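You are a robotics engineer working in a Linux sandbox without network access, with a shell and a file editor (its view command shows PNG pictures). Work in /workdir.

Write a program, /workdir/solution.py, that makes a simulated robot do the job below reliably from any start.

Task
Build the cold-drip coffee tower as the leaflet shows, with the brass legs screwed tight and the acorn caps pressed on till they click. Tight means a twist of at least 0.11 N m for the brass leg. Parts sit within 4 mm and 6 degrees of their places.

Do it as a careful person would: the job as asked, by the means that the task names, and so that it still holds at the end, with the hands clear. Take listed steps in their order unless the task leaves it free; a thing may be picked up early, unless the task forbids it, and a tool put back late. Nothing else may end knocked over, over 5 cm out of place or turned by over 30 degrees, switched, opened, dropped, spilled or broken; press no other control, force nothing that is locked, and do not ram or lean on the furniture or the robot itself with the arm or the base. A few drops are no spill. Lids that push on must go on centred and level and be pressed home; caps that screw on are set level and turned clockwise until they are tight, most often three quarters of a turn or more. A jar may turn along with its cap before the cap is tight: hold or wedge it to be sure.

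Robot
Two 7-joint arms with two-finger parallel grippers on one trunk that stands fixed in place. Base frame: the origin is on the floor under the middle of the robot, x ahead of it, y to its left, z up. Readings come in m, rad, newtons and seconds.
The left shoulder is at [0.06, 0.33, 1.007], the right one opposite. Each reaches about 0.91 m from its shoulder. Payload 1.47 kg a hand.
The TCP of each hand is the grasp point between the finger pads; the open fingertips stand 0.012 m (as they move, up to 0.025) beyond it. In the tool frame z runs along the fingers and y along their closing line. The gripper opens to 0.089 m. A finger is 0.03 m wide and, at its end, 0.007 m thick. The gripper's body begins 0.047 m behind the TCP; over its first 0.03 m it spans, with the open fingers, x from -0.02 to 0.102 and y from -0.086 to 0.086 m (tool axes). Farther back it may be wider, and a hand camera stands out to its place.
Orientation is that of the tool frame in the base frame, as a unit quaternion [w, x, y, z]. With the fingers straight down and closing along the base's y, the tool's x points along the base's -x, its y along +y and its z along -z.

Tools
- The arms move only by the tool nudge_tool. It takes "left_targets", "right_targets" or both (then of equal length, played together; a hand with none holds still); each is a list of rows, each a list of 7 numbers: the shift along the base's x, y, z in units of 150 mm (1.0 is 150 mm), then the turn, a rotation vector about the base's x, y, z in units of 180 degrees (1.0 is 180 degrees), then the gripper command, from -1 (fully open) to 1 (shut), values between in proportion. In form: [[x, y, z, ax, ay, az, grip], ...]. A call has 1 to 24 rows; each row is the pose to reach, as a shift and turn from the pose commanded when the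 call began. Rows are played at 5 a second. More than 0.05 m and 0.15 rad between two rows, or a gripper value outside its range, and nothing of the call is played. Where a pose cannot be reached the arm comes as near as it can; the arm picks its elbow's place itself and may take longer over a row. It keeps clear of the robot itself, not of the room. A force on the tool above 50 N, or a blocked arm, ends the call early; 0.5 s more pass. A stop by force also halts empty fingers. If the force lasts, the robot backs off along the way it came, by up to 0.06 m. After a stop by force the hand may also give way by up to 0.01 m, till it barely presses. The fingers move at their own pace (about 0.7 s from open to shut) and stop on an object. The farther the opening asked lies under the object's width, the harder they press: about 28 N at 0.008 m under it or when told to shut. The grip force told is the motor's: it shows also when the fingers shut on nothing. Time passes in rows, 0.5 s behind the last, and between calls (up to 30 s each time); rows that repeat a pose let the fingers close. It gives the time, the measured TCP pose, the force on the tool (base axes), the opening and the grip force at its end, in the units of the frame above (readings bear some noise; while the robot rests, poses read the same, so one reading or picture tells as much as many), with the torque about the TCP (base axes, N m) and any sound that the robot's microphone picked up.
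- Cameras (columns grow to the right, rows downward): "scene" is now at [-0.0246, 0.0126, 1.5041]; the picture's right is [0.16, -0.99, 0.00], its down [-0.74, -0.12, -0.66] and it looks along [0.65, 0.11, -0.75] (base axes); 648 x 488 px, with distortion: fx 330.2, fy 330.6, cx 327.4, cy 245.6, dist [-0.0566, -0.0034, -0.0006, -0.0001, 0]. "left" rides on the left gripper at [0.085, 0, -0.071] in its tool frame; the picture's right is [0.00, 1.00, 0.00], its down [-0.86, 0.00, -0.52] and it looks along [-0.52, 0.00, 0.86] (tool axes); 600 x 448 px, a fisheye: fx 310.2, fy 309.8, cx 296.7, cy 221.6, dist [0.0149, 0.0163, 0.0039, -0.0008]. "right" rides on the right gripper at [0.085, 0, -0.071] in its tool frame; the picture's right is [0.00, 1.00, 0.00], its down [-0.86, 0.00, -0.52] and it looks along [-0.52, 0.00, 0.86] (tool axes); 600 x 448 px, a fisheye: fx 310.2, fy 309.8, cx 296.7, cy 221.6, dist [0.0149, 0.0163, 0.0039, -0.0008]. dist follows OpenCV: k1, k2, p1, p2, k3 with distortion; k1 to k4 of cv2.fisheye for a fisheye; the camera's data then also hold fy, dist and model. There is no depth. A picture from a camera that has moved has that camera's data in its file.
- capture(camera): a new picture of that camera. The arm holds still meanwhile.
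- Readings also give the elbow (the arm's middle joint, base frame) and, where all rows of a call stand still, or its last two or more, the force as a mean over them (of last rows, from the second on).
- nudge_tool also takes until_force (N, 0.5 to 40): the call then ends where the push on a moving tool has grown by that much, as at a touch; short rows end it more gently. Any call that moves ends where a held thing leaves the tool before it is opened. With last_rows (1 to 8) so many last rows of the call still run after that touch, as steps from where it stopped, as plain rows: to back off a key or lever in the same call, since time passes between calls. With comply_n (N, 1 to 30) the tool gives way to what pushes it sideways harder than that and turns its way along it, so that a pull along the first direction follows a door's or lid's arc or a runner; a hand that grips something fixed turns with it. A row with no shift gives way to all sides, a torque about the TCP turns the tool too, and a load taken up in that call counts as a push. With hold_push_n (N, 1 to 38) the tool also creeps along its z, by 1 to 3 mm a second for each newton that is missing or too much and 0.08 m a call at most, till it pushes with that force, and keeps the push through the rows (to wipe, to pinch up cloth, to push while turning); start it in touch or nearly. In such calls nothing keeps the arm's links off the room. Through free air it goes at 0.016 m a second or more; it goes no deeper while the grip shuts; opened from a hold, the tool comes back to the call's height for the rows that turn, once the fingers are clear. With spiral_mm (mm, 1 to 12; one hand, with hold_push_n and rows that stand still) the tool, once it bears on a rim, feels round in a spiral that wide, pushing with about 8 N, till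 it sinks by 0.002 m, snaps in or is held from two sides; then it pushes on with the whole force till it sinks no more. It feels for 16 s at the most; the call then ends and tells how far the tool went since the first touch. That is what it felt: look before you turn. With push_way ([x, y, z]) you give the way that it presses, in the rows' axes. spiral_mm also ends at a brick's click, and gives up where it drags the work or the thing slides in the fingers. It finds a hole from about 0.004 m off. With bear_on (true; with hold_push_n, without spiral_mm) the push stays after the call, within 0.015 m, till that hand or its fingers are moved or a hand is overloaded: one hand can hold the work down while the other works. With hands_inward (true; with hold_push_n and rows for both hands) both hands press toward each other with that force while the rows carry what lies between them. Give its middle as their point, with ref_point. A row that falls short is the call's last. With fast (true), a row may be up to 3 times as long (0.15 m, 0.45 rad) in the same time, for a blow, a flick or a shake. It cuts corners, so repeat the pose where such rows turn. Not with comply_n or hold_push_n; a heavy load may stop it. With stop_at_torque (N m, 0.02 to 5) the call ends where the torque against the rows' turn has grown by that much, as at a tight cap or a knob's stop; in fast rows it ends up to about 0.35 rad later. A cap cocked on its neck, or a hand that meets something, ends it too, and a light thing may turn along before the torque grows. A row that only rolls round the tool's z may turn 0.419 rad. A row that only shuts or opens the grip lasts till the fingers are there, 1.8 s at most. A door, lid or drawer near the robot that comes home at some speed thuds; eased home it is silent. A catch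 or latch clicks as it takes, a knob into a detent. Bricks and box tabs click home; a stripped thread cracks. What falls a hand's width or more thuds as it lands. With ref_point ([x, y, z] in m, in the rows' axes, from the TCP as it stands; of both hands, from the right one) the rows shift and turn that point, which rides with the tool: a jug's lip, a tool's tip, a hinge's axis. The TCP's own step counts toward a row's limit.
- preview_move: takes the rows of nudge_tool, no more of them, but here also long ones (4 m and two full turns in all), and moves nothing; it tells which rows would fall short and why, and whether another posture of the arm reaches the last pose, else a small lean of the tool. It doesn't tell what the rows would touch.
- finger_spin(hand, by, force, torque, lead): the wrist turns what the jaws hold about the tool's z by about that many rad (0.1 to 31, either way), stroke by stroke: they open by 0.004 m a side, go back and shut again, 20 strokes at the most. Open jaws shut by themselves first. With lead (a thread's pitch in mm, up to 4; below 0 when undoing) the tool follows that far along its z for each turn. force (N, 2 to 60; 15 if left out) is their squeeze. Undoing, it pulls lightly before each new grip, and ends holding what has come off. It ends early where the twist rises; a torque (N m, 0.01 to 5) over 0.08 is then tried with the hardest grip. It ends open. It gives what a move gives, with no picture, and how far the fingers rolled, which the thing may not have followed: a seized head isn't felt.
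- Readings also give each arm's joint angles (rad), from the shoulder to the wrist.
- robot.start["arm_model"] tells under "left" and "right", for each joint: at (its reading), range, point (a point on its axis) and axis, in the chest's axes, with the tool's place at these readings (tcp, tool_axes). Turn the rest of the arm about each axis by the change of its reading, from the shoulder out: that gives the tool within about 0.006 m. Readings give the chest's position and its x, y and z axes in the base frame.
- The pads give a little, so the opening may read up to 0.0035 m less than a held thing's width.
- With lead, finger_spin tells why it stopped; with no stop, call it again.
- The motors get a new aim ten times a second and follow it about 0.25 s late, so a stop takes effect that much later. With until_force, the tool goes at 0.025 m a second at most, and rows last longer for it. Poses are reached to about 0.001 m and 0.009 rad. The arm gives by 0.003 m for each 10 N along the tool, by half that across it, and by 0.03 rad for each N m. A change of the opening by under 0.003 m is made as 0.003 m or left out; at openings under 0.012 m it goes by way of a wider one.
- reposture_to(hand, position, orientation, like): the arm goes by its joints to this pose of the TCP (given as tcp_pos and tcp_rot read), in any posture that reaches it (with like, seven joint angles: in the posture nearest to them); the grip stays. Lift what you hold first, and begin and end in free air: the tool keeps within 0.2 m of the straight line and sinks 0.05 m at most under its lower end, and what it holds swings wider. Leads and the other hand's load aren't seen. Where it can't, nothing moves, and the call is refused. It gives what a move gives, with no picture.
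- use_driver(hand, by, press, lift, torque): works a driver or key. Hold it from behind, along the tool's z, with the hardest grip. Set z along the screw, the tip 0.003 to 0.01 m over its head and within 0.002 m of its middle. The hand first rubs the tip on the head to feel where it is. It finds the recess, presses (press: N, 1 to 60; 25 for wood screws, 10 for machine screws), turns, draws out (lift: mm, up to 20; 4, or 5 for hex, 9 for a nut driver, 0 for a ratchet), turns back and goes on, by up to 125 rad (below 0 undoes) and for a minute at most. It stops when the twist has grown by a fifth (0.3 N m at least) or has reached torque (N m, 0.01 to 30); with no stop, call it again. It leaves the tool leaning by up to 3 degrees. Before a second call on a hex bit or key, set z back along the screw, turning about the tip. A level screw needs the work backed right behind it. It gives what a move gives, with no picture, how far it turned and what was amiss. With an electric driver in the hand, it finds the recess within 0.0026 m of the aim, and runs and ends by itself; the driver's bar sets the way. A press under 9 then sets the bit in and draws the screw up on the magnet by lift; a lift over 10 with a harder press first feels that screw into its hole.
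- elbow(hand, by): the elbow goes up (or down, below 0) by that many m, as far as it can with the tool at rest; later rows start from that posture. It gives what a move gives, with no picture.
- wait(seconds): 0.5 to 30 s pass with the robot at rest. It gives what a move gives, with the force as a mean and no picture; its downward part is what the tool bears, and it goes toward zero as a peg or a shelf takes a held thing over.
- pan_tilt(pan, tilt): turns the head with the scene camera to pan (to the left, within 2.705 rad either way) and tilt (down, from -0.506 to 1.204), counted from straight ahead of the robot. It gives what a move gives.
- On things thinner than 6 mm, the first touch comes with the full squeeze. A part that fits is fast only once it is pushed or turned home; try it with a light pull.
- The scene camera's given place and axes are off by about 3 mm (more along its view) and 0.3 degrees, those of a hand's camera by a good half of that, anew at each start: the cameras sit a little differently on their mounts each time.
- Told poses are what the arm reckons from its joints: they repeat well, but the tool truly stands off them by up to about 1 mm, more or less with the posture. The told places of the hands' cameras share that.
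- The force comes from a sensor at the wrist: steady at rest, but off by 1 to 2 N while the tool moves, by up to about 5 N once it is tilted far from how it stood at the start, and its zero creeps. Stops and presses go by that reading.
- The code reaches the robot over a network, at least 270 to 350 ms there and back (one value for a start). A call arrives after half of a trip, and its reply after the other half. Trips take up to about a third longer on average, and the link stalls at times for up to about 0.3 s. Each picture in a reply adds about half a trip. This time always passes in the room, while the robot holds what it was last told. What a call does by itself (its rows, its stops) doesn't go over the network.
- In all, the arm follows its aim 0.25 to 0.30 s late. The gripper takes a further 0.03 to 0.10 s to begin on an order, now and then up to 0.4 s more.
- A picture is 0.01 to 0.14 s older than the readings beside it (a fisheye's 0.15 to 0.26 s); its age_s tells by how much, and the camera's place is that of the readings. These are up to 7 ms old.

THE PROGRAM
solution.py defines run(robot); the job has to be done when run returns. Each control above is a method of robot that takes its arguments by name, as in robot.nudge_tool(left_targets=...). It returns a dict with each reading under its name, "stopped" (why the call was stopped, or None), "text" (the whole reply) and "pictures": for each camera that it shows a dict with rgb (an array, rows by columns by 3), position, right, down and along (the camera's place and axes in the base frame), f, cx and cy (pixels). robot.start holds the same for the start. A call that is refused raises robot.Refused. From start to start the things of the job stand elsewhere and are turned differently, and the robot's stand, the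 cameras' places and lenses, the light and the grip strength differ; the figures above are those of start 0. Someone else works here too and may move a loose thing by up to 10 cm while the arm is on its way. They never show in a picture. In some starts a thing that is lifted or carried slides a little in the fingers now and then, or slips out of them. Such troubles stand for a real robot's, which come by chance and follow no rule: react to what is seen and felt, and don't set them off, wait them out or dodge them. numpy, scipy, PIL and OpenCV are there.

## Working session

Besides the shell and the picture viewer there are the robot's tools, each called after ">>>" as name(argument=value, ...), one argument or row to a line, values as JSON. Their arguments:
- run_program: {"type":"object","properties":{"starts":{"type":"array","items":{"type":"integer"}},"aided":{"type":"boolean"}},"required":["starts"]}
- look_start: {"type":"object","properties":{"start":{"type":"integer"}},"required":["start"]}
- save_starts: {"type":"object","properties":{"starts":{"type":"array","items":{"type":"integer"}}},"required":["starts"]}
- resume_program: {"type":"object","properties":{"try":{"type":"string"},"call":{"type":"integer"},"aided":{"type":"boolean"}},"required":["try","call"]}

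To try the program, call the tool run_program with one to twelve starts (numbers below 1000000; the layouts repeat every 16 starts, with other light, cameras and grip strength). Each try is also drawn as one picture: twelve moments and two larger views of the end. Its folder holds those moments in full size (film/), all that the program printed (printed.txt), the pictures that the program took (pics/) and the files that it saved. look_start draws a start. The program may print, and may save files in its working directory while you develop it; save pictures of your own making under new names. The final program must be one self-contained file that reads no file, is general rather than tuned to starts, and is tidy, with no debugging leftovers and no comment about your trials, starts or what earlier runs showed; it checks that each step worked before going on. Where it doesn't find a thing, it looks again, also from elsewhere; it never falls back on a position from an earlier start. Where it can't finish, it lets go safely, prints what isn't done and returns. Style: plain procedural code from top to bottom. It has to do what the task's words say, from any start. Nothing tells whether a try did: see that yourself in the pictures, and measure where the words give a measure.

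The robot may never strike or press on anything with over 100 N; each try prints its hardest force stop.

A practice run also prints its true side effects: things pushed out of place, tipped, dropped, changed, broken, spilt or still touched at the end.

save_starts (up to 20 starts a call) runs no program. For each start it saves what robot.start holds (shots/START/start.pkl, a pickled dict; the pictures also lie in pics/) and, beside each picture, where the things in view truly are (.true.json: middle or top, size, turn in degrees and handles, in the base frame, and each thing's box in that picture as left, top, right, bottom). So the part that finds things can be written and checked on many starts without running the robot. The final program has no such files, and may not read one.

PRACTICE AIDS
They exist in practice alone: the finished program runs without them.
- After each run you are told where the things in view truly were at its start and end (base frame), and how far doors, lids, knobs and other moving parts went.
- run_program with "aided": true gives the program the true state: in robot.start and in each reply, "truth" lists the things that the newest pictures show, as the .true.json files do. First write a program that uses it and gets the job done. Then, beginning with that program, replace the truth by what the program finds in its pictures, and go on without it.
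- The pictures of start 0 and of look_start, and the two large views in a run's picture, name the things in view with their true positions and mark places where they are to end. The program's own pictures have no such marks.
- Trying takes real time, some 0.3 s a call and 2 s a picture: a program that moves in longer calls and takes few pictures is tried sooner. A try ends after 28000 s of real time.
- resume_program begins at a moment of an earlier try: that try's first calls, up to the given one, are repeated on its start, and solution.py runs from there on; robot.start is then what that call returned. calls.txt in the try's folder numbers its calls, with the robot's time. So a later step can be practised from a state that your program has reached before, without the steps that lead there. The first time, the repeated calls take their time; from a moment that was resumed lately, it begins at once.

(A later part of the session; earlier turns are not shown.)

```bash
cd /workdir && cat src/b2_parts.py src/c_arm.py
```

```text
# ------------------------------------------------------------------- parts

TABLE = 0.755
TRAY = 0.761
CORNERS = np.array([[1, 1], [-1, 1], [-1, -1], [1, -1]]) * [0.058, 0.048]
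NEAR_SIDE, FAR_SIDE = (-85, 85), (95, 265)


def at_corners(model, z=0.0):
    return np.vstack([placed(model, corner, z) for corner in CORNERS])


def pin(low, high):
    return np.vstack([rim(0.0037, high - 0.001, arc=FAR_SIDE, count=8), flanks(0.0039, low + 0.003, high - 0.002)])


def rod(bare, shoulder, top):
    return np.vstack([flanks(0.0088, bare, shoulder), rim(0.009, shoulder, arc=(-140, 140), count=16),
                      pin(shoulder, top)])


def held_rod(bare, shoulder, top):
    return np.vstack([rim(0.0088, 0, arc=(-70, 70), count=10), flanks(0.0088, 0.002, bare)[::3],
                      rim(0.009, shoulder, arc=(-140, 140), count=20), pin(shoulder, top),
                      rim(0.003, top, arc=NEAR_SIDE, count=8)])


def profile(*stretches):
    """A round part seen from its side, from the (radius, low, high) of its stretches."""
    return np.vstack([np.vstack([flanks(radius, low, high), rim(radius, low, arc=(-70, 70), count=8),
                                 rim(radius, high, arc=(-70, 70), count=8)]) for radius, low, high in stretches])


def shelf(hole, corner):
    return np.vstack([oblong(0.075, 0.065, 0.012), rim(hole, 0.012), at_corners(corner)])


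def pin_top(height):
    return np.vstack([pin(0.012, height), rim(0.003, height)])


# level: where the foot stands at first; seat: where it stands in the tower; depth: how far it goes in;
# slack: how far off that height a touch still counts as home; tip: height of the fingertips over the foot
# in the grip; width and opening: of the jaws, shut and open; held, fitted: models for these states.
RING = np.vstack([rim(0.0417, 0.0285), rim(0.039, 0.0285)])
BORE = rim(0.0047, 0.012)
BASE = dict(name='base', level=TABLE, half=(0.085, 0.075), height=0.031, deck=0.024, core=RING,
            model=np.vstack([oblong(0.0841, 0.0741, 0.024, count=24), RING, at_corners(rim(0.002, 0.031))]))
LEG = dict(name='brass leg', level=TRAY, radius=0.009, height=0.142, seat=0.783, depth=0.003, slack=0.0023,
           tip=0.080, width=0.018, opening=0.040, model=rod(0.04, 0.110, 0.142), held=held_rod(0.07, 0.110, 0.142))
CARAFE = dict(name='carafe', level=TRAY, radius=0.036, height=0.080, seat=0.779, depth=0.005, slack=0.012,
              tip=0.063, width=0.052, opening=0.074,
              model=np.vstack([rim(0.0267, 0.08), rim(0.023, 0.08), rim(0.0268, 0.0645, arc=(-70, 70)),
                               rim(0.036, 0.049, arc=NEAR_SIDE), rim(0.036, 0, arc=(-70, 70))]))
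WIDE = dict(name='wide-hole shelf', level=0.779, half=(0.075, 0.065), height=0.012, deck=0.012, seat=0.889,
            depth=0.032, slack=0.008, tip=0.001, width=0.039, opening=0.054, core=rim(0.026, 0.012),
            model=shelf(0.026, BORE), fitted=shelf(0.026, pin_top(0.032)))
CUP = dict(name='grounds cup', level=TRAY, radius=0.032, height=0.068, seat=0.879, depth=0.022, slack=0.012,
           tip=0.042, width=0.050, opening=0.072,
           model=np.vstack([rim(0.0254, 0.068), rim(0.0222, 0.068), rim(0.032, 0.022, arc=(-110, 110)),
                            rim(0.025, 0.026, arc=NEAR_SIDE)]))
FILTER = dict(name='stem filter', level=TRAY, radius=0.018, height=0.082, seat=0.883, depth=0.065, slack=0.015,
              tip=0.069, width=0.0135, opening=0.036,
              model=np.vstack([rim(0.018, 0.005), rim(0.0066, 0.081, arc=FAR_SIDE, count=10),
                               rim(0.0066, 0.069, arc=NEAR_SIDE, count=10), flanks(0.0066, 0.07, 0.08)]))
POST = dict(name='black post', level=TRAY, radius=0.009, height=0.116, seat=0.901, depth=0.020, slack=0.010,
            tip=0.055, width=0.018, opening=0.040, model=rod(0.035, 0.095, 0.116), held=held_rod(0.045, 0.095, 0.116))
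NARROW = dict(name='narrow-hole shelf', level=0.779, half=(0.075, 0.065), height=0.012, deck=0.012, seat=0.996,
              depth=0.021, slack=0.008, tip=0.001, width=0.0473, opening=0.061, core=rim(0.0177, 0.012),
              model=shelf(0.0177, BORE), fitted=shelf(0.0177, pin_top(0.021)))
CAP = dict(name='acorn cap', level=TRAY, radius=0.009, height=0.021, seat=1.0095, depth=0.0075, slack=0.004,
           tip=0.0025, width=0.017, opening=0.034,
           model=np.vstack([dome(0.0089, 0.012), flanks(0.0088, 0.001, 0.012),
                            rim(0.0088, 0, arc=NEAR_SIDE, count=10)]))
TANK = dict(name='drip tank', level=TRAY, radius=0.036, height=0.100, seat=0.984, depth=0.024, slack=0.012,
            tip=0.072, width=0.072, opening=0.089,
            model=np.vstack([rim(0.0364, 0.1), rim(0.0334, 0.1), rim(0.036, 0.0216), rim(0.0167, 0.0234)]))
LID = dict(name='lid', level=TRAY, radius=0.037, height=0.033, seat=1.076, depth=0.008, slack=0.012,
           tip=0.016, width=0.017, opening=0.040,
           model=np.vstack([rim(0.0372, 0.014, arc=FAR_SIDE), rim(0.0372, 0.011, arc=NEAR_SIDE), rim(0.0063, 0.033)]))

# Of a part that has toppled, side: its edges; waist: how far from its foot it is gripped; axis: the height
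# of its axis there; slope: how far its top points down.
LEG.update(side=profile((0.0088, 0, 0.110), (0.0039, 0.114, 0.141)), waist=0.09, axis=0.009, slope=0)
CARAFE.update(side=profile((0.036, 0, 0.049), (0.0267, 0.0645, 0.08)), waist=0.076, axis=0.036, slope=0)
CUP.update(side=profile((0.0254, 0.026, 0.068), (0.032, 0.022, 0.026)), waist=0.055, axis=0.027, slope=0.15)
FILTER.update(side=profile((0.018, 0, 0.005), (0.002, 0.01, 0.066), (0.0066, 0.069, 0.081)),
              waist=0.078, axis=0.007, slope=0.14)
POST.update(side=profile((0.0088, 0, 0.095), (0.0039, 0.099, 0.115)), waist=0.075, axis=0.009, slope=0)
CAP.update(side=CAP['model'], waist=0.018, axis=0.009, slope=0)
TANK.update(side=profile((0.0362, 0.024, 0.1), (0.0167, 0.008, 0.022)), waist=0.07, axis=0.036, slope=0)

SURE_MATCH = 0.75
GOOD_MATCH = 0.42
FAIR_MATCH = 0.3
WEAK_MATCH = 0.22


def find(views, part, around, radius, count=1):
    """Up to count places of a part within a radius, as (place, match), best first."""
    if 'core' not in part:
        return search(views, part['model'], around, radius, count)
    found = []
    for place, _ in search(views, part['core'], around, radius, count + 2):
        places = place + np.outer(np.arange(0, np.pi, 0.012) - place[3], [0, 0, 0, 1])
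        best = places[match(views, part['model'], places, blur=1.0).argmax()]
        found.append(refine(views, part['model'], best, spread=(0.005, 0.005, 0, 0.03)))
    return sorted(found, key=lambda item: -item[1])[:count]


def uprighting(part, place):
    """The turn that would set a lying part upright. The place of such a part is its waist and the way of its top."""
    return Rotation.from_euler('zy', [-place[3], -np.pi / 2 - part['slope']])


def uprighted(views, part, place):
    """The views as they would be if the part lying at a place stood upright at the origin."""
    turn = uprighting(part, place)
    return [{**view, 'position': turn.apply(view['position'] - place[:3]) + part['waist'] * UP,
             'axes': turn.apply(view['axes'])} for view in views]


def track_lying(views, part, place):
    """A lying part's place near the given one, and its match."""
    place = fit_edges(lambda p: [(view, part['side'], np.zeros(4)) for view in uprighted(views, part, p)], place,
                      (0.005, 0.005, 0.0005, 0.003 / part['height']), (7, 4, 2.5, 1.5))
    return place, float(match(uprighted(views, part, place), part['side'], np.zeros(4))[0])


def find_lying(views, part, around, radius):
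    """Likely places of a part that lies on a level within a radius, as (place, match)."""
    found, sparse = [], part['side'][::1 + len(part['side']) // 30]
    shifts = grid_around(np.zeros(4), radius, 0.004)
    for yaw in np.linspace(0, 2 * np.pi, int(20 + 400 * part['height']), endpoint=False):
        place = np.array([*around[:2], around[2] + part['axis'], yaw])
        places = np.c_[uprighting(part, place).apply(shifts[:, :3]), shifts[:, 3]]
        scores = match(uprighted(views, part, place), sparse, places, blur=1.8)
        found.append((place + shifts[scores.argmax()], scores.max()))
    return [track_lying(views, part, place) for place, _ in sorted(found, key=lambda item: -item[1])[:12]]


def find_trays(view):
    """The corners of the two teal trays, the left one first."""
    step = 0.004
    x, y = np.meshgrid(np.arange(0.25, 1.05, step), np.arange(-0.8, 0.8, step))
    colour = sample(view['rgb'].astype(np.float32), project(view, np.dstack([x, y, 0 * x + TRAY])))
    red, green, blue = np.moveaxis(colour + 4, -1, 0)
    teal = ((green > 1.12 * red) & (blue > 1.05 * red)).astype(np.uint8)
    teal = cv2.morphologyEx(teal, cv2.MORPH_CLOSE, np.ones((3, 3)))
    contours = cv2.findContours(teal, cv2.RETR_EXTERNAL, cv2.CHAIN_APPROX_SIMPLE)[0]
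    boxes = sorted((cv2.minAreaRect(c) for c in contours), key=lambda box: -box[1][0] * box[1][1])[:2]
    trays = [cv2.boxPoints(box) * step + [x.min(), y.min()] for box in boxes if min(box[1]) * step > 0.15]
    return sorted(trays, key=lambda corners: -corners[:, 1].mean())


def fit_mount(views, things, mount, reaches):
    """The camera's mounting error that makes its views agree about the (part, place) things."""
    seen = [[i for i, view in enumerate(views) if in_view(view, part, place)] for part, place in things]

    def scene(values):
        moved = [remounted(view, values[:6]) for view in views]
        return [(moved[i], part['model'], place + [dx, dy, 0, turn])
                for (part, place), indices, (dx, dy, turn) in zip(things, seen, values[6:].reshape(-1, 3))
                for i in indices]

    spread = [0.002, 0.002, 0.003, 0.0013, 0.0013, 0.0013] + [0.005, 0.005, 0.03] * len(things)
    return fit_edges(scene, [*mount, *np.zeros(3 * len(things))], spread, reaches)[:6]


def in_view(view, part, place):
    middles = outline(view, part['model'], place)[0]
    return apart(view['position'], place) < 0.27 and sample(view['clear'], middles).mean() > 0.5


def track(views, part, place, radius=0.008, height=0.0):
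    """A part's place near where it is expected, and its match; height is the doubt about its z."""
    place = search(views, part['model'], place, radius, spacing=radius)[0][0]
    return refine(views, part['model'], place, (0.003, 0.003, height, 0.03 * ('half' in part)), reaches=(3, 2, 1.5))
# ------------------------------------------------------------------ moving

FULL_OPENING = 0.089
CAMERA_PLACE = np.array([0.085, 0, -0.071])
CAMERA_AXES = np.array([[0, 1, 0], [-0.8561, 0, -0.5168], [-0.5168, 0, 0.8561]])


class Unfinished(Exception):
    """A step of the job that cannot be completed."""


class Hindered(Unfinished):
    """A move through free air did not get to its end."""


class Slipped(Hindered):
    """The held part has left its place in the fingers."""

    def __str__(self):
        return 'a part slipped in the fingers'


def aim(heading, tilt=0.0):
    """Fingers down and the camera towards the heading; the tilt swings the fingertips that way."""
    return Rotation.from_euler('xyz', [np.pi, -tilt, heading])


def bearing(arm, point):
    return float(np.arctan2(point[1] - arm['shoulder'][1], point[0] - arm['shoulder'][0]))


def fingertip(gap):
    """How far the fingertips stand beyond the TCP."""
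    return np.sqrt(0.055 ** 2 - (gap / 2 - 0.009) ** 2) - 0.030


def tip_depth(gap, tilt):
    """How far the lowest corner of the fingers hangs below the TCP."""
    return fingertip(gap) * np.cos(tilt) + 0.015 * abs(np.sin(tilt))


def hand_boxes(gap):
    """Fingers, knuckles, links, body, camera and wrist as (low corner, high corner) in tool axes."""
    tip, y = fingertip(gap), gap / 2
    half = [([-0.015, y, tip - 0.04], [0.015, y + 0.011, tip]),
            ([-0.018, y + 0.003, tip - 0.075], [0.018, y + 0.026, tip - 0.036]),
            ([-0.018, min(y + 0.006, 0.022), -0.09], [0.018, max(0.06, y + 0.04), tip - 0.068])]
    other = [([a[0], -b[1], a[2]], [b[0], -a[1], b[2]]) for a, b in half]
    return half + other + [([-0.021, -0.05, -0.08], [0.037, 0.05, -0.047]),
                           ([-0.038, -0.062, -0.205], [0.038, 0.062, -0.077]),
                           ([0.06, -0.024, -0.1], [0.103, 0.024, -0.05]),
                           ([-0.12, -0.06, -0.29], [0.045, 0.06, -0.21])]


def box_points(low, high, spacing):
    lines = [np.linspace(a, b, 2 + int((b - a) / spacing)) for a, b in zip(low, high)]
    return np.stack(np.meshgrid(*lines), -1).reshape(-1, 3)


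def in_reach(arm, pose):
    axis = aim(*pose[3:]).apply(UP)
    to_shoulder = arm['shoulder'] - (pose[:3] - 0.247 * axis)
    along = to_shoulder @ axis
    return np.hypot(along, np.linalg.norm(to_shoulder - along * axis) - 0.076) < 0.630


def leaning(arm, pose):
    """The pose with just enough tilt to be in reach."""
    for tilt in np.arange(pose[4], max(1.0, pose[4] + 0.01), 0.02):
        if in_reach(arm, np.append(pose[:4], tilt)):
            return np.append(pose[:4], tilt)
    raise Unfinished(f"the {arm['name']} arm cannot reach {np.round(pose[:3], 2)}")


def new_arm(robot, name):
    side = 1 if name == 'left' else -1
    arm = {'robot': robot, 'name': name, 'side': side, 'shoulder': np.array([0.06, 0.33 * side, 1.007]),
           'mount': np.zeros(6), 'opening': FULL_OPENING, 'held': None, 'load': np.zeros((0, 3)),
           'heard': ''}
    note(arm, robot.start)
    accept_pose(arm)
    arm['usual joints'] = arm['joints']
    return arm


def note(arm, reply):
    name = arm['name']
    arm.update(position=np.array(reply[name + '_tcp_pos']),
               rotation=Rotation.from_quat(np.roll(reply[name + '_tcp_rot'], -1)),
               force=np.array(reply[name + '_contact_force']), twist=reply[name + '_wrist_torque'][2],
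               gap=reply[name + '_finger_gap'], joints=list(reply[name + '_joint angles']),
               stopped=reply.get('stopped'), text=reply.get('text', ''))
    arm['heard'] += ''.join(line for line in arm['text'].splitlines() if line.startswith('heard'))


def accept_pose(arm):
    """Takes the measured pose as the commanded one. The heading counts the wrist's whole turn."""
    x, y, z = arm['rotation'].as_matrix().T
    rough = bearing(arm, arm['position']) + arm['side'] * arm['joints'][6]
    heading = rough + wrap(np.arctan2(y[0], -y[1]) - rough)
    arm.update(goal=arm['position'], goal_rotation=arm['rotation'], heading=heading,
               tilt=float(np.arctan2(x[2], -z[2])))


def play(arm, poses, **options):
    """One call of nudge_tool with a row for each pose; True if it ran to its end."""
    grip = float(np.clip(1 - 2 * arm['opening'] / FULL_OPENING, -1, 1))
    rows = [[*((pose[:3] - arm['goal']) / 0.15).tolist(),
             *((aim(*pose[3:]) * arm['goal_rotation'].inv()).as_rotvec() / np.pi).tolist(), grip]
            for pose in poses]
    note(arm, arm['robot'].nudge_tool(**{arm['name'] + '_targets': rows}, **options))
    last = poses[-1]
    arm.update(goal=last[:3], goal_rotation=aim(*last[3:]), heading=last[3], tilt=last[4])
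    complete = not arm['stopped'] and 'out of reach' not in arm['text']
    if not complete or 'hold_push_n' in options:
        accept_pose(arm)
    return complete


def pose_of(arm):
    return np.array([*arm['goal'], arm['heading'], arm['tilt']])


def follow(arm, poses, step=0.04, turn=0.14, rest=0, **options):
    """Moves in straight lines through (x, y, z, heading, tilt) poses; True if it got to the last."""
    rows, start = [], pose_of(arm)
    for end in poses:
        way = end - start
        count = int(np.ceil(max(np.linalg.norm(way[:3]) / step, np.linalg.norm(way[3:]) / turn, 1e-6)))
        rows += list(np.linspace(start, end, count + 1)[1:])
        start = end
    rows += [start] * rest
    return all(play(arm, batch, **options) for batch in np.array_split(rows, int(np.ceil(len(rows) / 21))))


def shifted(arm, x=0.0, y=0.0, z=0.0, heading=0.0):
    return pose_of(arm) + [x, y, z, heading, 0]


def travel(arm, poses, rest=0, **options):
    """A move through free air, after which the readings correct the reckoned command."""
    if not follow(arm, poses, rest=rest, **options):
        if 'left the tool' in arm['text']:
            raise Slipped
        raise Hindered(f"the {arm['name']} arm was stopped: {arm['stopped'] or 'out of reach'}")
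    if rest:
        error = arm['position'] - arm['goal']
        lag = (arm['rotation'] * arm['goal_rotation'].inv()).as_rotvec()
        arm['goal'] = arm['goal'] + error * (1.0 if np.linalg.norm(error) > 0.0013 else 0.3)
        arm['goal_rotation'] = Rotation.from_rotvec(0.5 * lag) * arm['goal_rotation']


def settle(arm, pose):
    """Moves to a pose and trims it to within a millimetre."""
    travel(arm, [pose], step=0.02, rest=2)
    if np.linalg.norm(arm['position'] - pose[:3]) > 0.0009:
        travel(arm, [pose], rest=1)


def feel(arm, pose, force=4, step=0.002):
    """Moves gently towards a pose; True if something was touched on the way."""
    touched = not follow(arm, [pose], step=step, until_force=force)
    if touched and 'left the tool' in arm['text']:
        raise Slipped
    return touched


def jaws(arm, opening):
    arm['opening'] = opening
    follow(arm, [pose_of(arm)])


def masked(view, points):
    """The view without what a convex body with these points hides."""
    hidden = np.zeros(view['clear'].shape, np.uint8)
    cv2.fillConvexPoly(hidden, cv2.convexHull(project(view, points).astype(np.int32)), 1)
    clear = view['clear'] * (1 - hidden)
    return {**view, 'clear': clear, 'field': view['field'] * clear[..., None]}


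def look(arm):
    """A view from the hand's camera, without the hand itself and the lens's dark corners."""
    picture = dict(arm['robot'].capture(camera=arm['name'])['pictures'][arm['name']])
    picture['position'] = arm['position'] + arm['rotation'].apply(CAMERA_PLACE)
    picture['right'], picture['down'], picture['along'] = arm['rotation'].apply(CAMERA_AXES)
    clear = np.zeros(picture['rgb'].shape[:2], np.float32)
    cv2.circle(clear, (int(picture['cx']), int(picture['cy'])), int(1.1 * picture['f']), 1, -1)
    view = remounted(prepare(picture, cv2.erode(clear, np.ones((7, 7)), borderValue=0)), arm['mount'])
    for low, high in hand_boxes(arm['gap'])[:-3]:
        view = masked(view, arm['position'] + arm['rotation'].apply(box_points(low, high, 0.02)))
    return view
```

```bash
cd /workdir && cat src/d_plan.py src/f_steps.py
```

```text
# ------------------------------------------------------------ keeping clear
# A solid is a column on the table: (place, half sizes, rounding radius, z of its top).

def new_thing(part, place):
    return {'part': part, 'place': place, 'stock': place, 'built': part is BASE, 'lying': False}


def solid_of(thing):
    part, place = thing['part'], thing['place']
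    if thing['lying']:
        middle = place + [*((part['height'] / 2 - part['waist']) * direction(place[3])), 0, 0]
        return middle, np.array([part['height'] / 2, part['radius']]), 0, place[2] + part['radius']
    return place, np.array(part.get('half', (0, 0))), part.get('radius', 0), place[2] + part['height']


def tray_solid(corners, top):
    side, end = corners[1] - corners[0], corners[2] - corners[1]
    place = np.array([*corners.mean(0), TABLE, np.arctan2(side[1], side[0])])
    return place, np.array([np.linalg.norm(side), np.linalg.norm(end)]) / 2, 0, top


def solids(world, but=None):
    return world['fixtures'] + [solid_of(thing) for thing in world['things'] if thing is not but]


def aside(points, solid):
    """How far points lie beside a solid."""
    place, half, radius, _ = solid
    local = np.abs(turned((points[:, :2] - place[:2]).T, -place[3]).T) - half
    return np.linalg.norm(np.maximum(local, 0), axis=1) + np.minimum(local.max(1), 0) - radius


def beside_trays(world, points):
    """How far the nearest of the points lies from the trays; below zero inside one."""
    return min(aside(np.atleast_2d(points), tray_solid(corners, TRAY)).min() for corners in world['trays'])


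def decks(world):
    """The built plates, as solids that end at the face on which a thing could stand."""
    return [(*solid_of(thing)[:3], thing['place'][2] + thing['part']['deck'])
            for thing in world['things'] if thing['built'] and 'deck' in thing['part']]


def has_footing(world, place):
    """Whether the table, a tray or a plate of the tower lies right under a place."""
    if place[2] in (TABLE, TRAY):
        return beside_trays(world, place) > -0.035 if place[2] == TABLE else beside_trays(world, place) < 0.01
    return any(place[2] == deck[3] and aside(place[None], deck)[0] < 0 for deck in decks(world))


def hull_points(part, place):
    if 'half' in part:
        flat = box_points([-part['half'][0], -part['half'][1], 0], [*part['half'], 0], 0.015)[:, :2]
    else:
        flat = part['radius'] * np.vstack([direction(np.arange(12) * np.pi / 6).T, [0, 0]])
    flat = place[:2] + turned(flat.T, place[3]).T
    return np.vstack([np.c_[flat, np.full(len(flat), place[2] + z)] for z in (0, part['height'])])


def hand_points(gap):
    return np.vstack([box_points(low, high, 0.014) for low, high in hand_boxes(gap)])


def crowding(points, pose, columns):
    """How much the hand at a pose lacks of a comfortable distance from the solids."""
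    points = pose[:3] + aim(*pose[3:]).apply(points)
    rooms = [np.maximum(aside(points, solid), points[:, 2] - solid[3]).min()
             for solid in columns if apart(solid[0], pose) < 0.35]
    return sum(max(0, 0.012 - room) + 10 * max(0, -room) for room in rooms)


def safe_height(points, pose, columns, margin=0.015):
    """The lowest z of the TCP at which the hand and its load pass over everything."""
    points = aim(*pose[3:]).apply(points) + [*pose[:2], 0]
    height = TRAY + margin - points[:, 2].min()
    for solid in columns:
        near = aside(points, solid) < margin
        if near.any():
            height = max(height, solid[3] + margin - points[near, 2].min())
    return height


def go(arm, world, end, rest=2):
    """Goes over everything in the way to a pose, or to the lowest safe height above it."""
    start, end = pose_of(arm), np.array(end, float)
    points = np.vstack([hand_points(arm['gap']), hand_points(max(arm['opening'], arm['gap'])), arm['load']])
    columns = solids(world, arm['held'])
    count = 2 + int(max(apart(start, end) / 0.03, np.linalg.norm(end[3:] - start[3:]) / 0.13))
    poses = np.linspace(start, end, count)
    need = np.array([safe_height(points, pose, columns) for pose in poses])
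    last = np.append(end[:2], [max(end[2], need[-1]), *end[3:]])
    need = np.max([need, np.r_[need[0], need[:-1]], np.r_[need[1:], need[-1]], poses[:, 2]], 0)
    poses[:, 2] = np.minimum(np.maximum.accumulate(need), np.maximum.accumulate(need[::-1])[::-1])
    travel(arm, [leaning(arm, pose) for pose in [*poses, last]], rest=rest)


def over(arm, xy, z, turn=0.0, tilt=0.0):
    return np.array([xy[0], xy[1], z, bearing(arm, xy) + turn, tilt])


def park(arm, world):
    """Takes the hand out of the way, and there unfolds a wrist that has bent over backwards."""
    pose = over(arm, [0.40, 0.42 * arm['side']], 1.1)
    if arm['joints'][5] < 0:
        go(arm, world, shifted(arm, z=pose[2] - arm['goal'][2]), rest=0)
        go(arm, world, over(arm, pose[:2] + [0.08, 0.03 * arm['side']], pose[2] + 0.05, tilt=arm['tilt']))
        note(arm, arm['robot'].reposture_to(hand=arm['name'], position=pose[:3].tolist(), like=arm['usual joints'],
                                            orientation=np.roll(aim(*pose[3:]).as_quat(), 1).tolist()))
        accept_pose(arm)
    go(arm, world, pose, rest=0)
    arm['usual joints'] = arm['joints']


def grips(arm, part, place, tilt):
    """Ways to hold a part that stands at a place, as (kind, pose); one kind is one hold on the part."""
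    z = place[2] + part['tip'] + tip_depth(part['width'], tilt)
    if 'half' not in part:
        return [(0, over(arm, place, z, turn, tilt)) for turn in np.arange(-8, 9) * 0.2]
    ways = []
    for across in place[3] + np.array([0.5, -0.5]) * np.pi:
        xy = place[:2] - (part['half'][1] - part['width'] / 2) * direction(across)
        for side in (1, -1):
            ways.append((side, over(arm, xy, z, wrap(across + side * np.pi / 2 - bearing(arm, xy)), tilt)))
    return [way for way in ways if tilt == 0 and abs(way[1][3] - bearing(arm, way[1])) < 2.5]


def plan_carry(arm, world, thing, seat):
    """The poses in which to take a thing and to set it on its seat, with the same tilt and hold."""
    part, columns = thing['part'], solids(world, thing)
    points = hand_points(part['opening'])

    def ranked(place, tilt, lift):
        ways = []
        for kind, pose in grips(arm, part, place, tilt):
            if in_reach(arm, pose) and in_reach(arm, pose + [0, 0, lift, 0, 0]):
                turn = abs(pose[3] - bearing(arm, pose))
                ways.append((kind, pose, turn * (0.15 + tilt) + 60 * crowding(points, pose, columns)))
        return ways

    plans = []
    for tilt in np.arange(0, 0.85, 0.05):
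        if plans and tilt > min(plan[0] for plan in plans):
            break
        settings = ranked(seat, tilt, part['depth'] + 0.015)
        plans += [(tilt + cost + more, take, put) for kind, take, cost in ranked(thing['place'], tilt, 0.04)
                  for same, put, more in settings if kind == same]
    if not plans:
        raise Unfinished(f"the {part['name']} or its seat is out of reach")
    cost, take, put = min(plans, key=lambda plan: plan[0])
    dbg('plan', part['name'], cost, 'take', take, 'put', put, 'turns', take[3] - bearing(arm, take), put[3] - bearing(arm, put))
    if cost > 5:
        raise Unfinished(f"there is no room for the hand at the {part['name']}")
    return take, put
# ------------------------------------------------------------------- steps

def things_of(world, part, built):
    return [thing for thing in world['things'] if thing['part'] is part and thing['built'] == built]


def find_workplace(left, right, world):
    """Clears the head's view, then finds both trays and the base between them."""
    for arm in (left, right):
        park(arm, world)
    robot = left['robot']
    for pan, tilt in ((0.0, 0.8), (0.35, 0.9), (-0.35, 0.9), (0.0, 0.6)):
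        robot.pan_tilt(pan=pan, tilt=tilt)
        trays = find_trays(prepare(robot.capture(camera='scene')['pictures']['scene']))
        if len(trays) == 2:
            break
    else:
        raise Unfinished('the trays cannot be found')
    world['trays'] = trays
    world['fixtures'] = [tray_solid(corners, TRAY + LEG['height']) for corners in trays]
    base = new_thing(BASE, np.array([*np.mean(trays, (0, 1)), TABLE, 0]))
    hunt(left, world, base)
    world['things'].append(base)


def working_place(left, right, world, base):
    """A place for the base at the front of the gap between the trays, where both hands reach it."""
    front = np.mean([min(sorted(corners, key=lambda corner: corner[0])[:2], key=lambda corner: side * corner[1])
                     for corners, side in zip(world['trays'], (1, -1))], 0)
    middle = np.array([front[0] + 0.1, front[1], *base['place'][2:]])

    def cost(place):
        stretch = max(apart(place, left['shoulder']) - 0.61, apart(place, right['shoulder']) - 0.65, 0)
        return apart(place, middle) + 5 * stretch + 50 * max(0, 0.025 - beside_trays(world, hull_points(BASE, place)))

    return min((place for place in grid_around(middle, 0.06, 0.005) if place[0] > front[0] + 0.072), key=cost)[:2]


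def draw_base_near(left, right, world):
    """Slides the base by its ring to its working place."""
    base, = things_of(world, BASE, True)
    goal = working_place(left, right, world, base)
    dbg('goal', goal)
    for _ in range(6):
        left['opening'] = 0.0
        if not sight_tower(world, look_at(left, world, base['place'], 0.90, tilt=0), base):
            hunt(left, world, base)
            continue
        if apart(base['place'], goal) < 0.015:
            return
        before, way = base['place'], goal - base['place'][:2]
        along = way / np.linalg.norm(way)
        pose = leaning(left, over(left, before[:2] + 0.015 * along, 0.815))
        go(left, world, pose)
        if feel(left, pose, step=0.005) or not sight_tower(world, look(left), base) or apart(base['place'], before) > 0.005:
            continue
        if feel(left, shifted(left, z=TABLE + 0.019 + tip_depth(0, pose[4]) - pose[2]), force=3):
            follow(left, [shifted(left, *(way + 0.009 * along))], step=0.0025, hold_push_n=6)
            follow(left, [shifted(left, *(-0.005 * along))])
            base['place'] = before + [*way, 0, 0]
        travel(left, [shifted(left, z=0.03)], step=0.01)
    raise Unfinished('the base cannot be drawn near')


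def survey(arm, world, tray, wanted):
    """Calibrates a hand's camera on the base and finds the wanted (part, count) things in its tray."""
    base, = things_of(world, BASE, True)
    if things_of(world, wanted[0][0], False):
        return
    arm['opening'] = FULL_OPENING
    reach = min(apart(base['place'], arm['shoulder']), 0.675)
    xy = arm['shoulder'][:2] + reach * direction(bearing(arm, base['place']))
    views = [look_at(arm, world, xy, z, turn, 0) for turn, z in ((-2.3, 0.95), (-0.8, 0.87), (0.8, 0.95), (2.3, 0.87))]
    if not sight_tower(world, views[2], base):
        raise Unfinished('the base is not where it was left')
    arm['mount'] = fit_mount(views, [(BASE, base['place'])], arm['mount'], (12, 8, 5, 3, 2))
    views = [remounted(view, arm['mount']) for view in views]
    known = [(BASE, track(views, BASE, base['place'])[0])]
    go(arm, world, over(arm, xy, 0.95), rest=0)
    corners, sights = world['trays'][tray], []
    for stands in (((0.06, 0), (-0.05, 0), (-0.16, 0)), ((-0.15, 0.09), (0, 0.09), (0, -0.09), (-0.15, -0.09))):
        sights += [look_at(arm, world, corners.mean(0) + shift, 1.0) for shift in stands]
        found = [(part, place) for part, count in wanted
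                 for place, score in find(sights, part, np.array([*corners.mean(0), part['level'], 0]), 0.22, count)
                 if score > GOOD_MATCH + 0.05]
        if len(found) == sum(count for _, count in wanted):
            break
    else:
        raise Unfinished('not all parts can be found')
    arm['mount'] = fit_mount(views + sights, known + found, arm['mount'], (4, 3, 2, 1.5))
    sights = [remounted(view, arm['mount']) for view in sights]
    world['things'] += [new_thing(part, track(sights, part, place)[0]) for part, place in found]
    dbg('mount', arm['mount'] * 1000)
    for thing in world['things']: dbg(thing['part']['name'], thing['place'], TRUTH(thing['part'], thing['place']))
    world['fixtures'][tray] = tray_solid(corners, TRAY)
    world['fixtures'] += [tray_solid(np.array([a, b, b, a]), TRAY + 0.012) for a, b in zip(corners, np.roll(corners, 1, 0))]
    world['fixtures'] += [(place, np.zeros(2), 0.019, TRAY + 0.03) for part, place in found if part is LEG or part is POST]


def find_left_parts(left, right, world):
    survey(left, world, 0, [(LEG, 4), (WIDE, 1), (NARROW, 1)])
    park(left, world)


def find_right_parts(left, right, world):
    survey(right, world, 1, [(POST, 4), (CAP, 4), (CARAFE, 1), (CUP, 1), (FILTER, 1), (TANK, 1), (LID, 1)])
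    park(right, world)


def screw_tight(arm, world, thing, seat):
    """Screws down the leg that the hand has set on its stud."""
    if arm['tilt'] > 0.03:
        let_go(arm, LEG)
        thing.update(place=seat.copy(), hunted=True)
        height = seat[2] + LEG['tip'] + tip_depth(LEG['width'], 0)
        if not any(grasp(arm, world, thing, over(arm, thing['place'], height, turn)) for turn in (0, 0.7, -0.7)):
            raise Unfinished('a brass leg cannot be taken for screwing')
    drop_hold(arm)
    rolled = 0.0
    for _ in range(4):
        note(arm, arm['robot'].finger_spin(hand=arm['name'], by=30, force=15, torque=0.17, lead=1.0))
        accept_pose(arm)
        rolled += abs(float(arm['text'].split('fingers rolled:')[1].split()[0]))
        if 'twist' in arm['text']:
            break
    dbg('rolled', rolled)
    jaws(arm, 0.0)
    idle = arm['twist']
    for _ in range(15):
        follow(arm, [shifted(arm, heading=-0.02)], turn=0.01, rest=3)
        tight = arm['twist'] - idle > 0.15
        if tight:
            break
    jaws(arm, LEG['opening'])
    seat[2] = TABLE + 0.024
    if not tight or rolled < 20:
        raise Unfinished('a brass leg does not tighten')


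def press_home(arm, world, cap, turn):
    """Pushes a cap straight down with the shut fingertips, ever harder, until it clicks.
    A hand that has to lean bears on the cap's apex with their low edge, so as not to cock it."""
    arm['opening'] = 0.0
    above, heading = cap['place'][:3] + 0.04 * UP, bearing(arm, cap['place']) + turn
    for tilt in (0, *np.arange(0.25, 0.8, 0.05)):
        pose = np.array([*(above - aim(heading, tilt).apply([-0.0145 * (tilt > 0), 0, fingertip(0)])), heading, tilt])
        if in_reach(arm, pose):
            break
    go(arm, world, pose)
    arm['heard'], idle = '', arm['force']
    if feel(arm, pose - [0, 0, 0.028, 0, 0]):
        dbg('cap touch', (arm['position'] - pose[:3]) * 1000 + [0, 0, 20])
        for _ in range(16):
            push = arm['force'] - idle
            if 'snap' in arm['heard'] or push[2] > 41:
                break
            if not follow(arm, [shifted(arm, *(0.0005 * push[:2]), -0.0035)], step=0.002, rest=1):
                break
    cap['clicked'] = 'snap' in arm['heard']
    follow(arm, [pose], step=0.01)


def fit_four(arm, world, part, host, fasten=None):
    """Fits four like parts, the farthest first."""
    host, = things_of(world, host, True)
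    for corner in sorted(range(4), key=lambda i: -apart(seat_place(part, host, i), arm['shoulder'])):
        if any(apart(thing['place'], seat_place(part, host, corner)) < 0.01 for thing in things_of(world, part, True)):
            continue
        stock = sorted(things_of(world, part, False), key=lambda thing: apart(thing['place'], arm['shoulder']))
        DEV['save'](f"{part['name'][-3:]}{len(stock)}", world)
        fit(arm, world, stock[0 if part is LEG else -1], host, corner, fasten)


def fit_one(arm, world, part, host):
    for thing in things_of(world, part, False):
        fit(arm, world, thing, things_of(world, host, True)[0])


def screw_legs(left, right, world):
    fit_four(left, world, LEG, BASE, screw_tight)
    park(left, world)


def set_carafe(left, right, world):
    fit_one(right, world, CARAFE, BASE)
    park(right, world)


def lay_wide_shelf(left, right, world):
    fit_one(left, world, WIDE, BASE)
    park(left, world)


def set_cup(left, right, world):
    fit_one(right, world, CUP, WIDE)


def set_filter(left, right, world):
    fit_one(right, world, FILTER, CUP)


def set_posts(left, right, world):
    fit_four(right, world, POST, WIDE)
    park(right, world)


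def lay_narrow_shelf(left, right, world):
    fit_one(left, world, NARROW, WIDE)
    park(left, world)


def press_caps(left, right, world):
    fit_four(right, world, CAP, NARROW)
    DEV['save']('press', world)
    for arm, other in ((right, left), (left, right)):
        for cap in things_of(world, CAP, True):
            nearer = apart(cap['place'], arm['shoulder']) <= apart(cap['place'], other['shoulder'])
            for turn in (0, 0.4, -0.4):
                if nearer and not cap['clicked']:
                    press_home(arm, world, cap, turn)
        park(arm, world)
    if not all(cap['clicked'] for cap in things_of(world, CAP, True)):
        raise Unfinished('an acorn cap does not click')


def set_tank(left, right, world):
    fit_one(right, world, TANK, NARROW)


def set_lid(left, right, world):
    fit_one(right, world, LID, TANK)
    park(right, world)


STEPS = [find_workplace, draw_base_near, find_left_parts, find_right_parts, screw_legs, set_carafe, lay_wide_shelf,
         set_cup, set_filter, set_posts, lay_narrow_shelf, press_caps, set_tank, set_lid]


def clear_hand(arm, world):
    """Puts down what the hand holds, opens it and takes it out of the way, as far as it can."""
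    try:
        if arm['held']:
            put_aside(arm, world)
        elif arm['gap'] > 0.003:
            jaws(arm, min(FULL_OPENING, arm['gap'] + 0.015))
        park(arm, world)
    except (Unfinished, arm['robot'].Refused) as problem:
        print(f"The {arm['name']} hand stays where it is: {problem}.")
        if arm['gap'] < 0.003:
            drop_hold(arm)


def carry_out(step, left, right, world):
    """Does a step, afresh with cleared hands after a hindered move; True if it got done."""
    for _ in range(3):
        try:
            step(left, right, world)
            return True
        except (Unfinished, left['robot'].Refused) as problem:
            print(f'Stopped: {problem}.')
            dbg('Unfinished:', problem)
            for arm in sorted((left, right), key=lambda arm: arm['held'] is None):
                clear_hand(arm, world)
            if not isinstance(problem, Hindered) or left['held'] or right['held']:
                break
    return False


def run(robot):
    left, right = new_arm(robot, 'left'), new_arm(robot, 'right')
    world = {'things': [], 'fixtures': [], 'trays': []}
    first = DEV['load'](left, right, world)
    for number, step in enumerate(STEPS):
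        if number < first: continue
        DEV['step'] = number; DEV['save'](step.__name__, world)
        if not carry_out(step, left, right, world):
            print('Not done:', ', '.join(rest.__name__.replace('_', ' ') for rest in STEPS[number:]))
            return
    print('The tower is built.')
```

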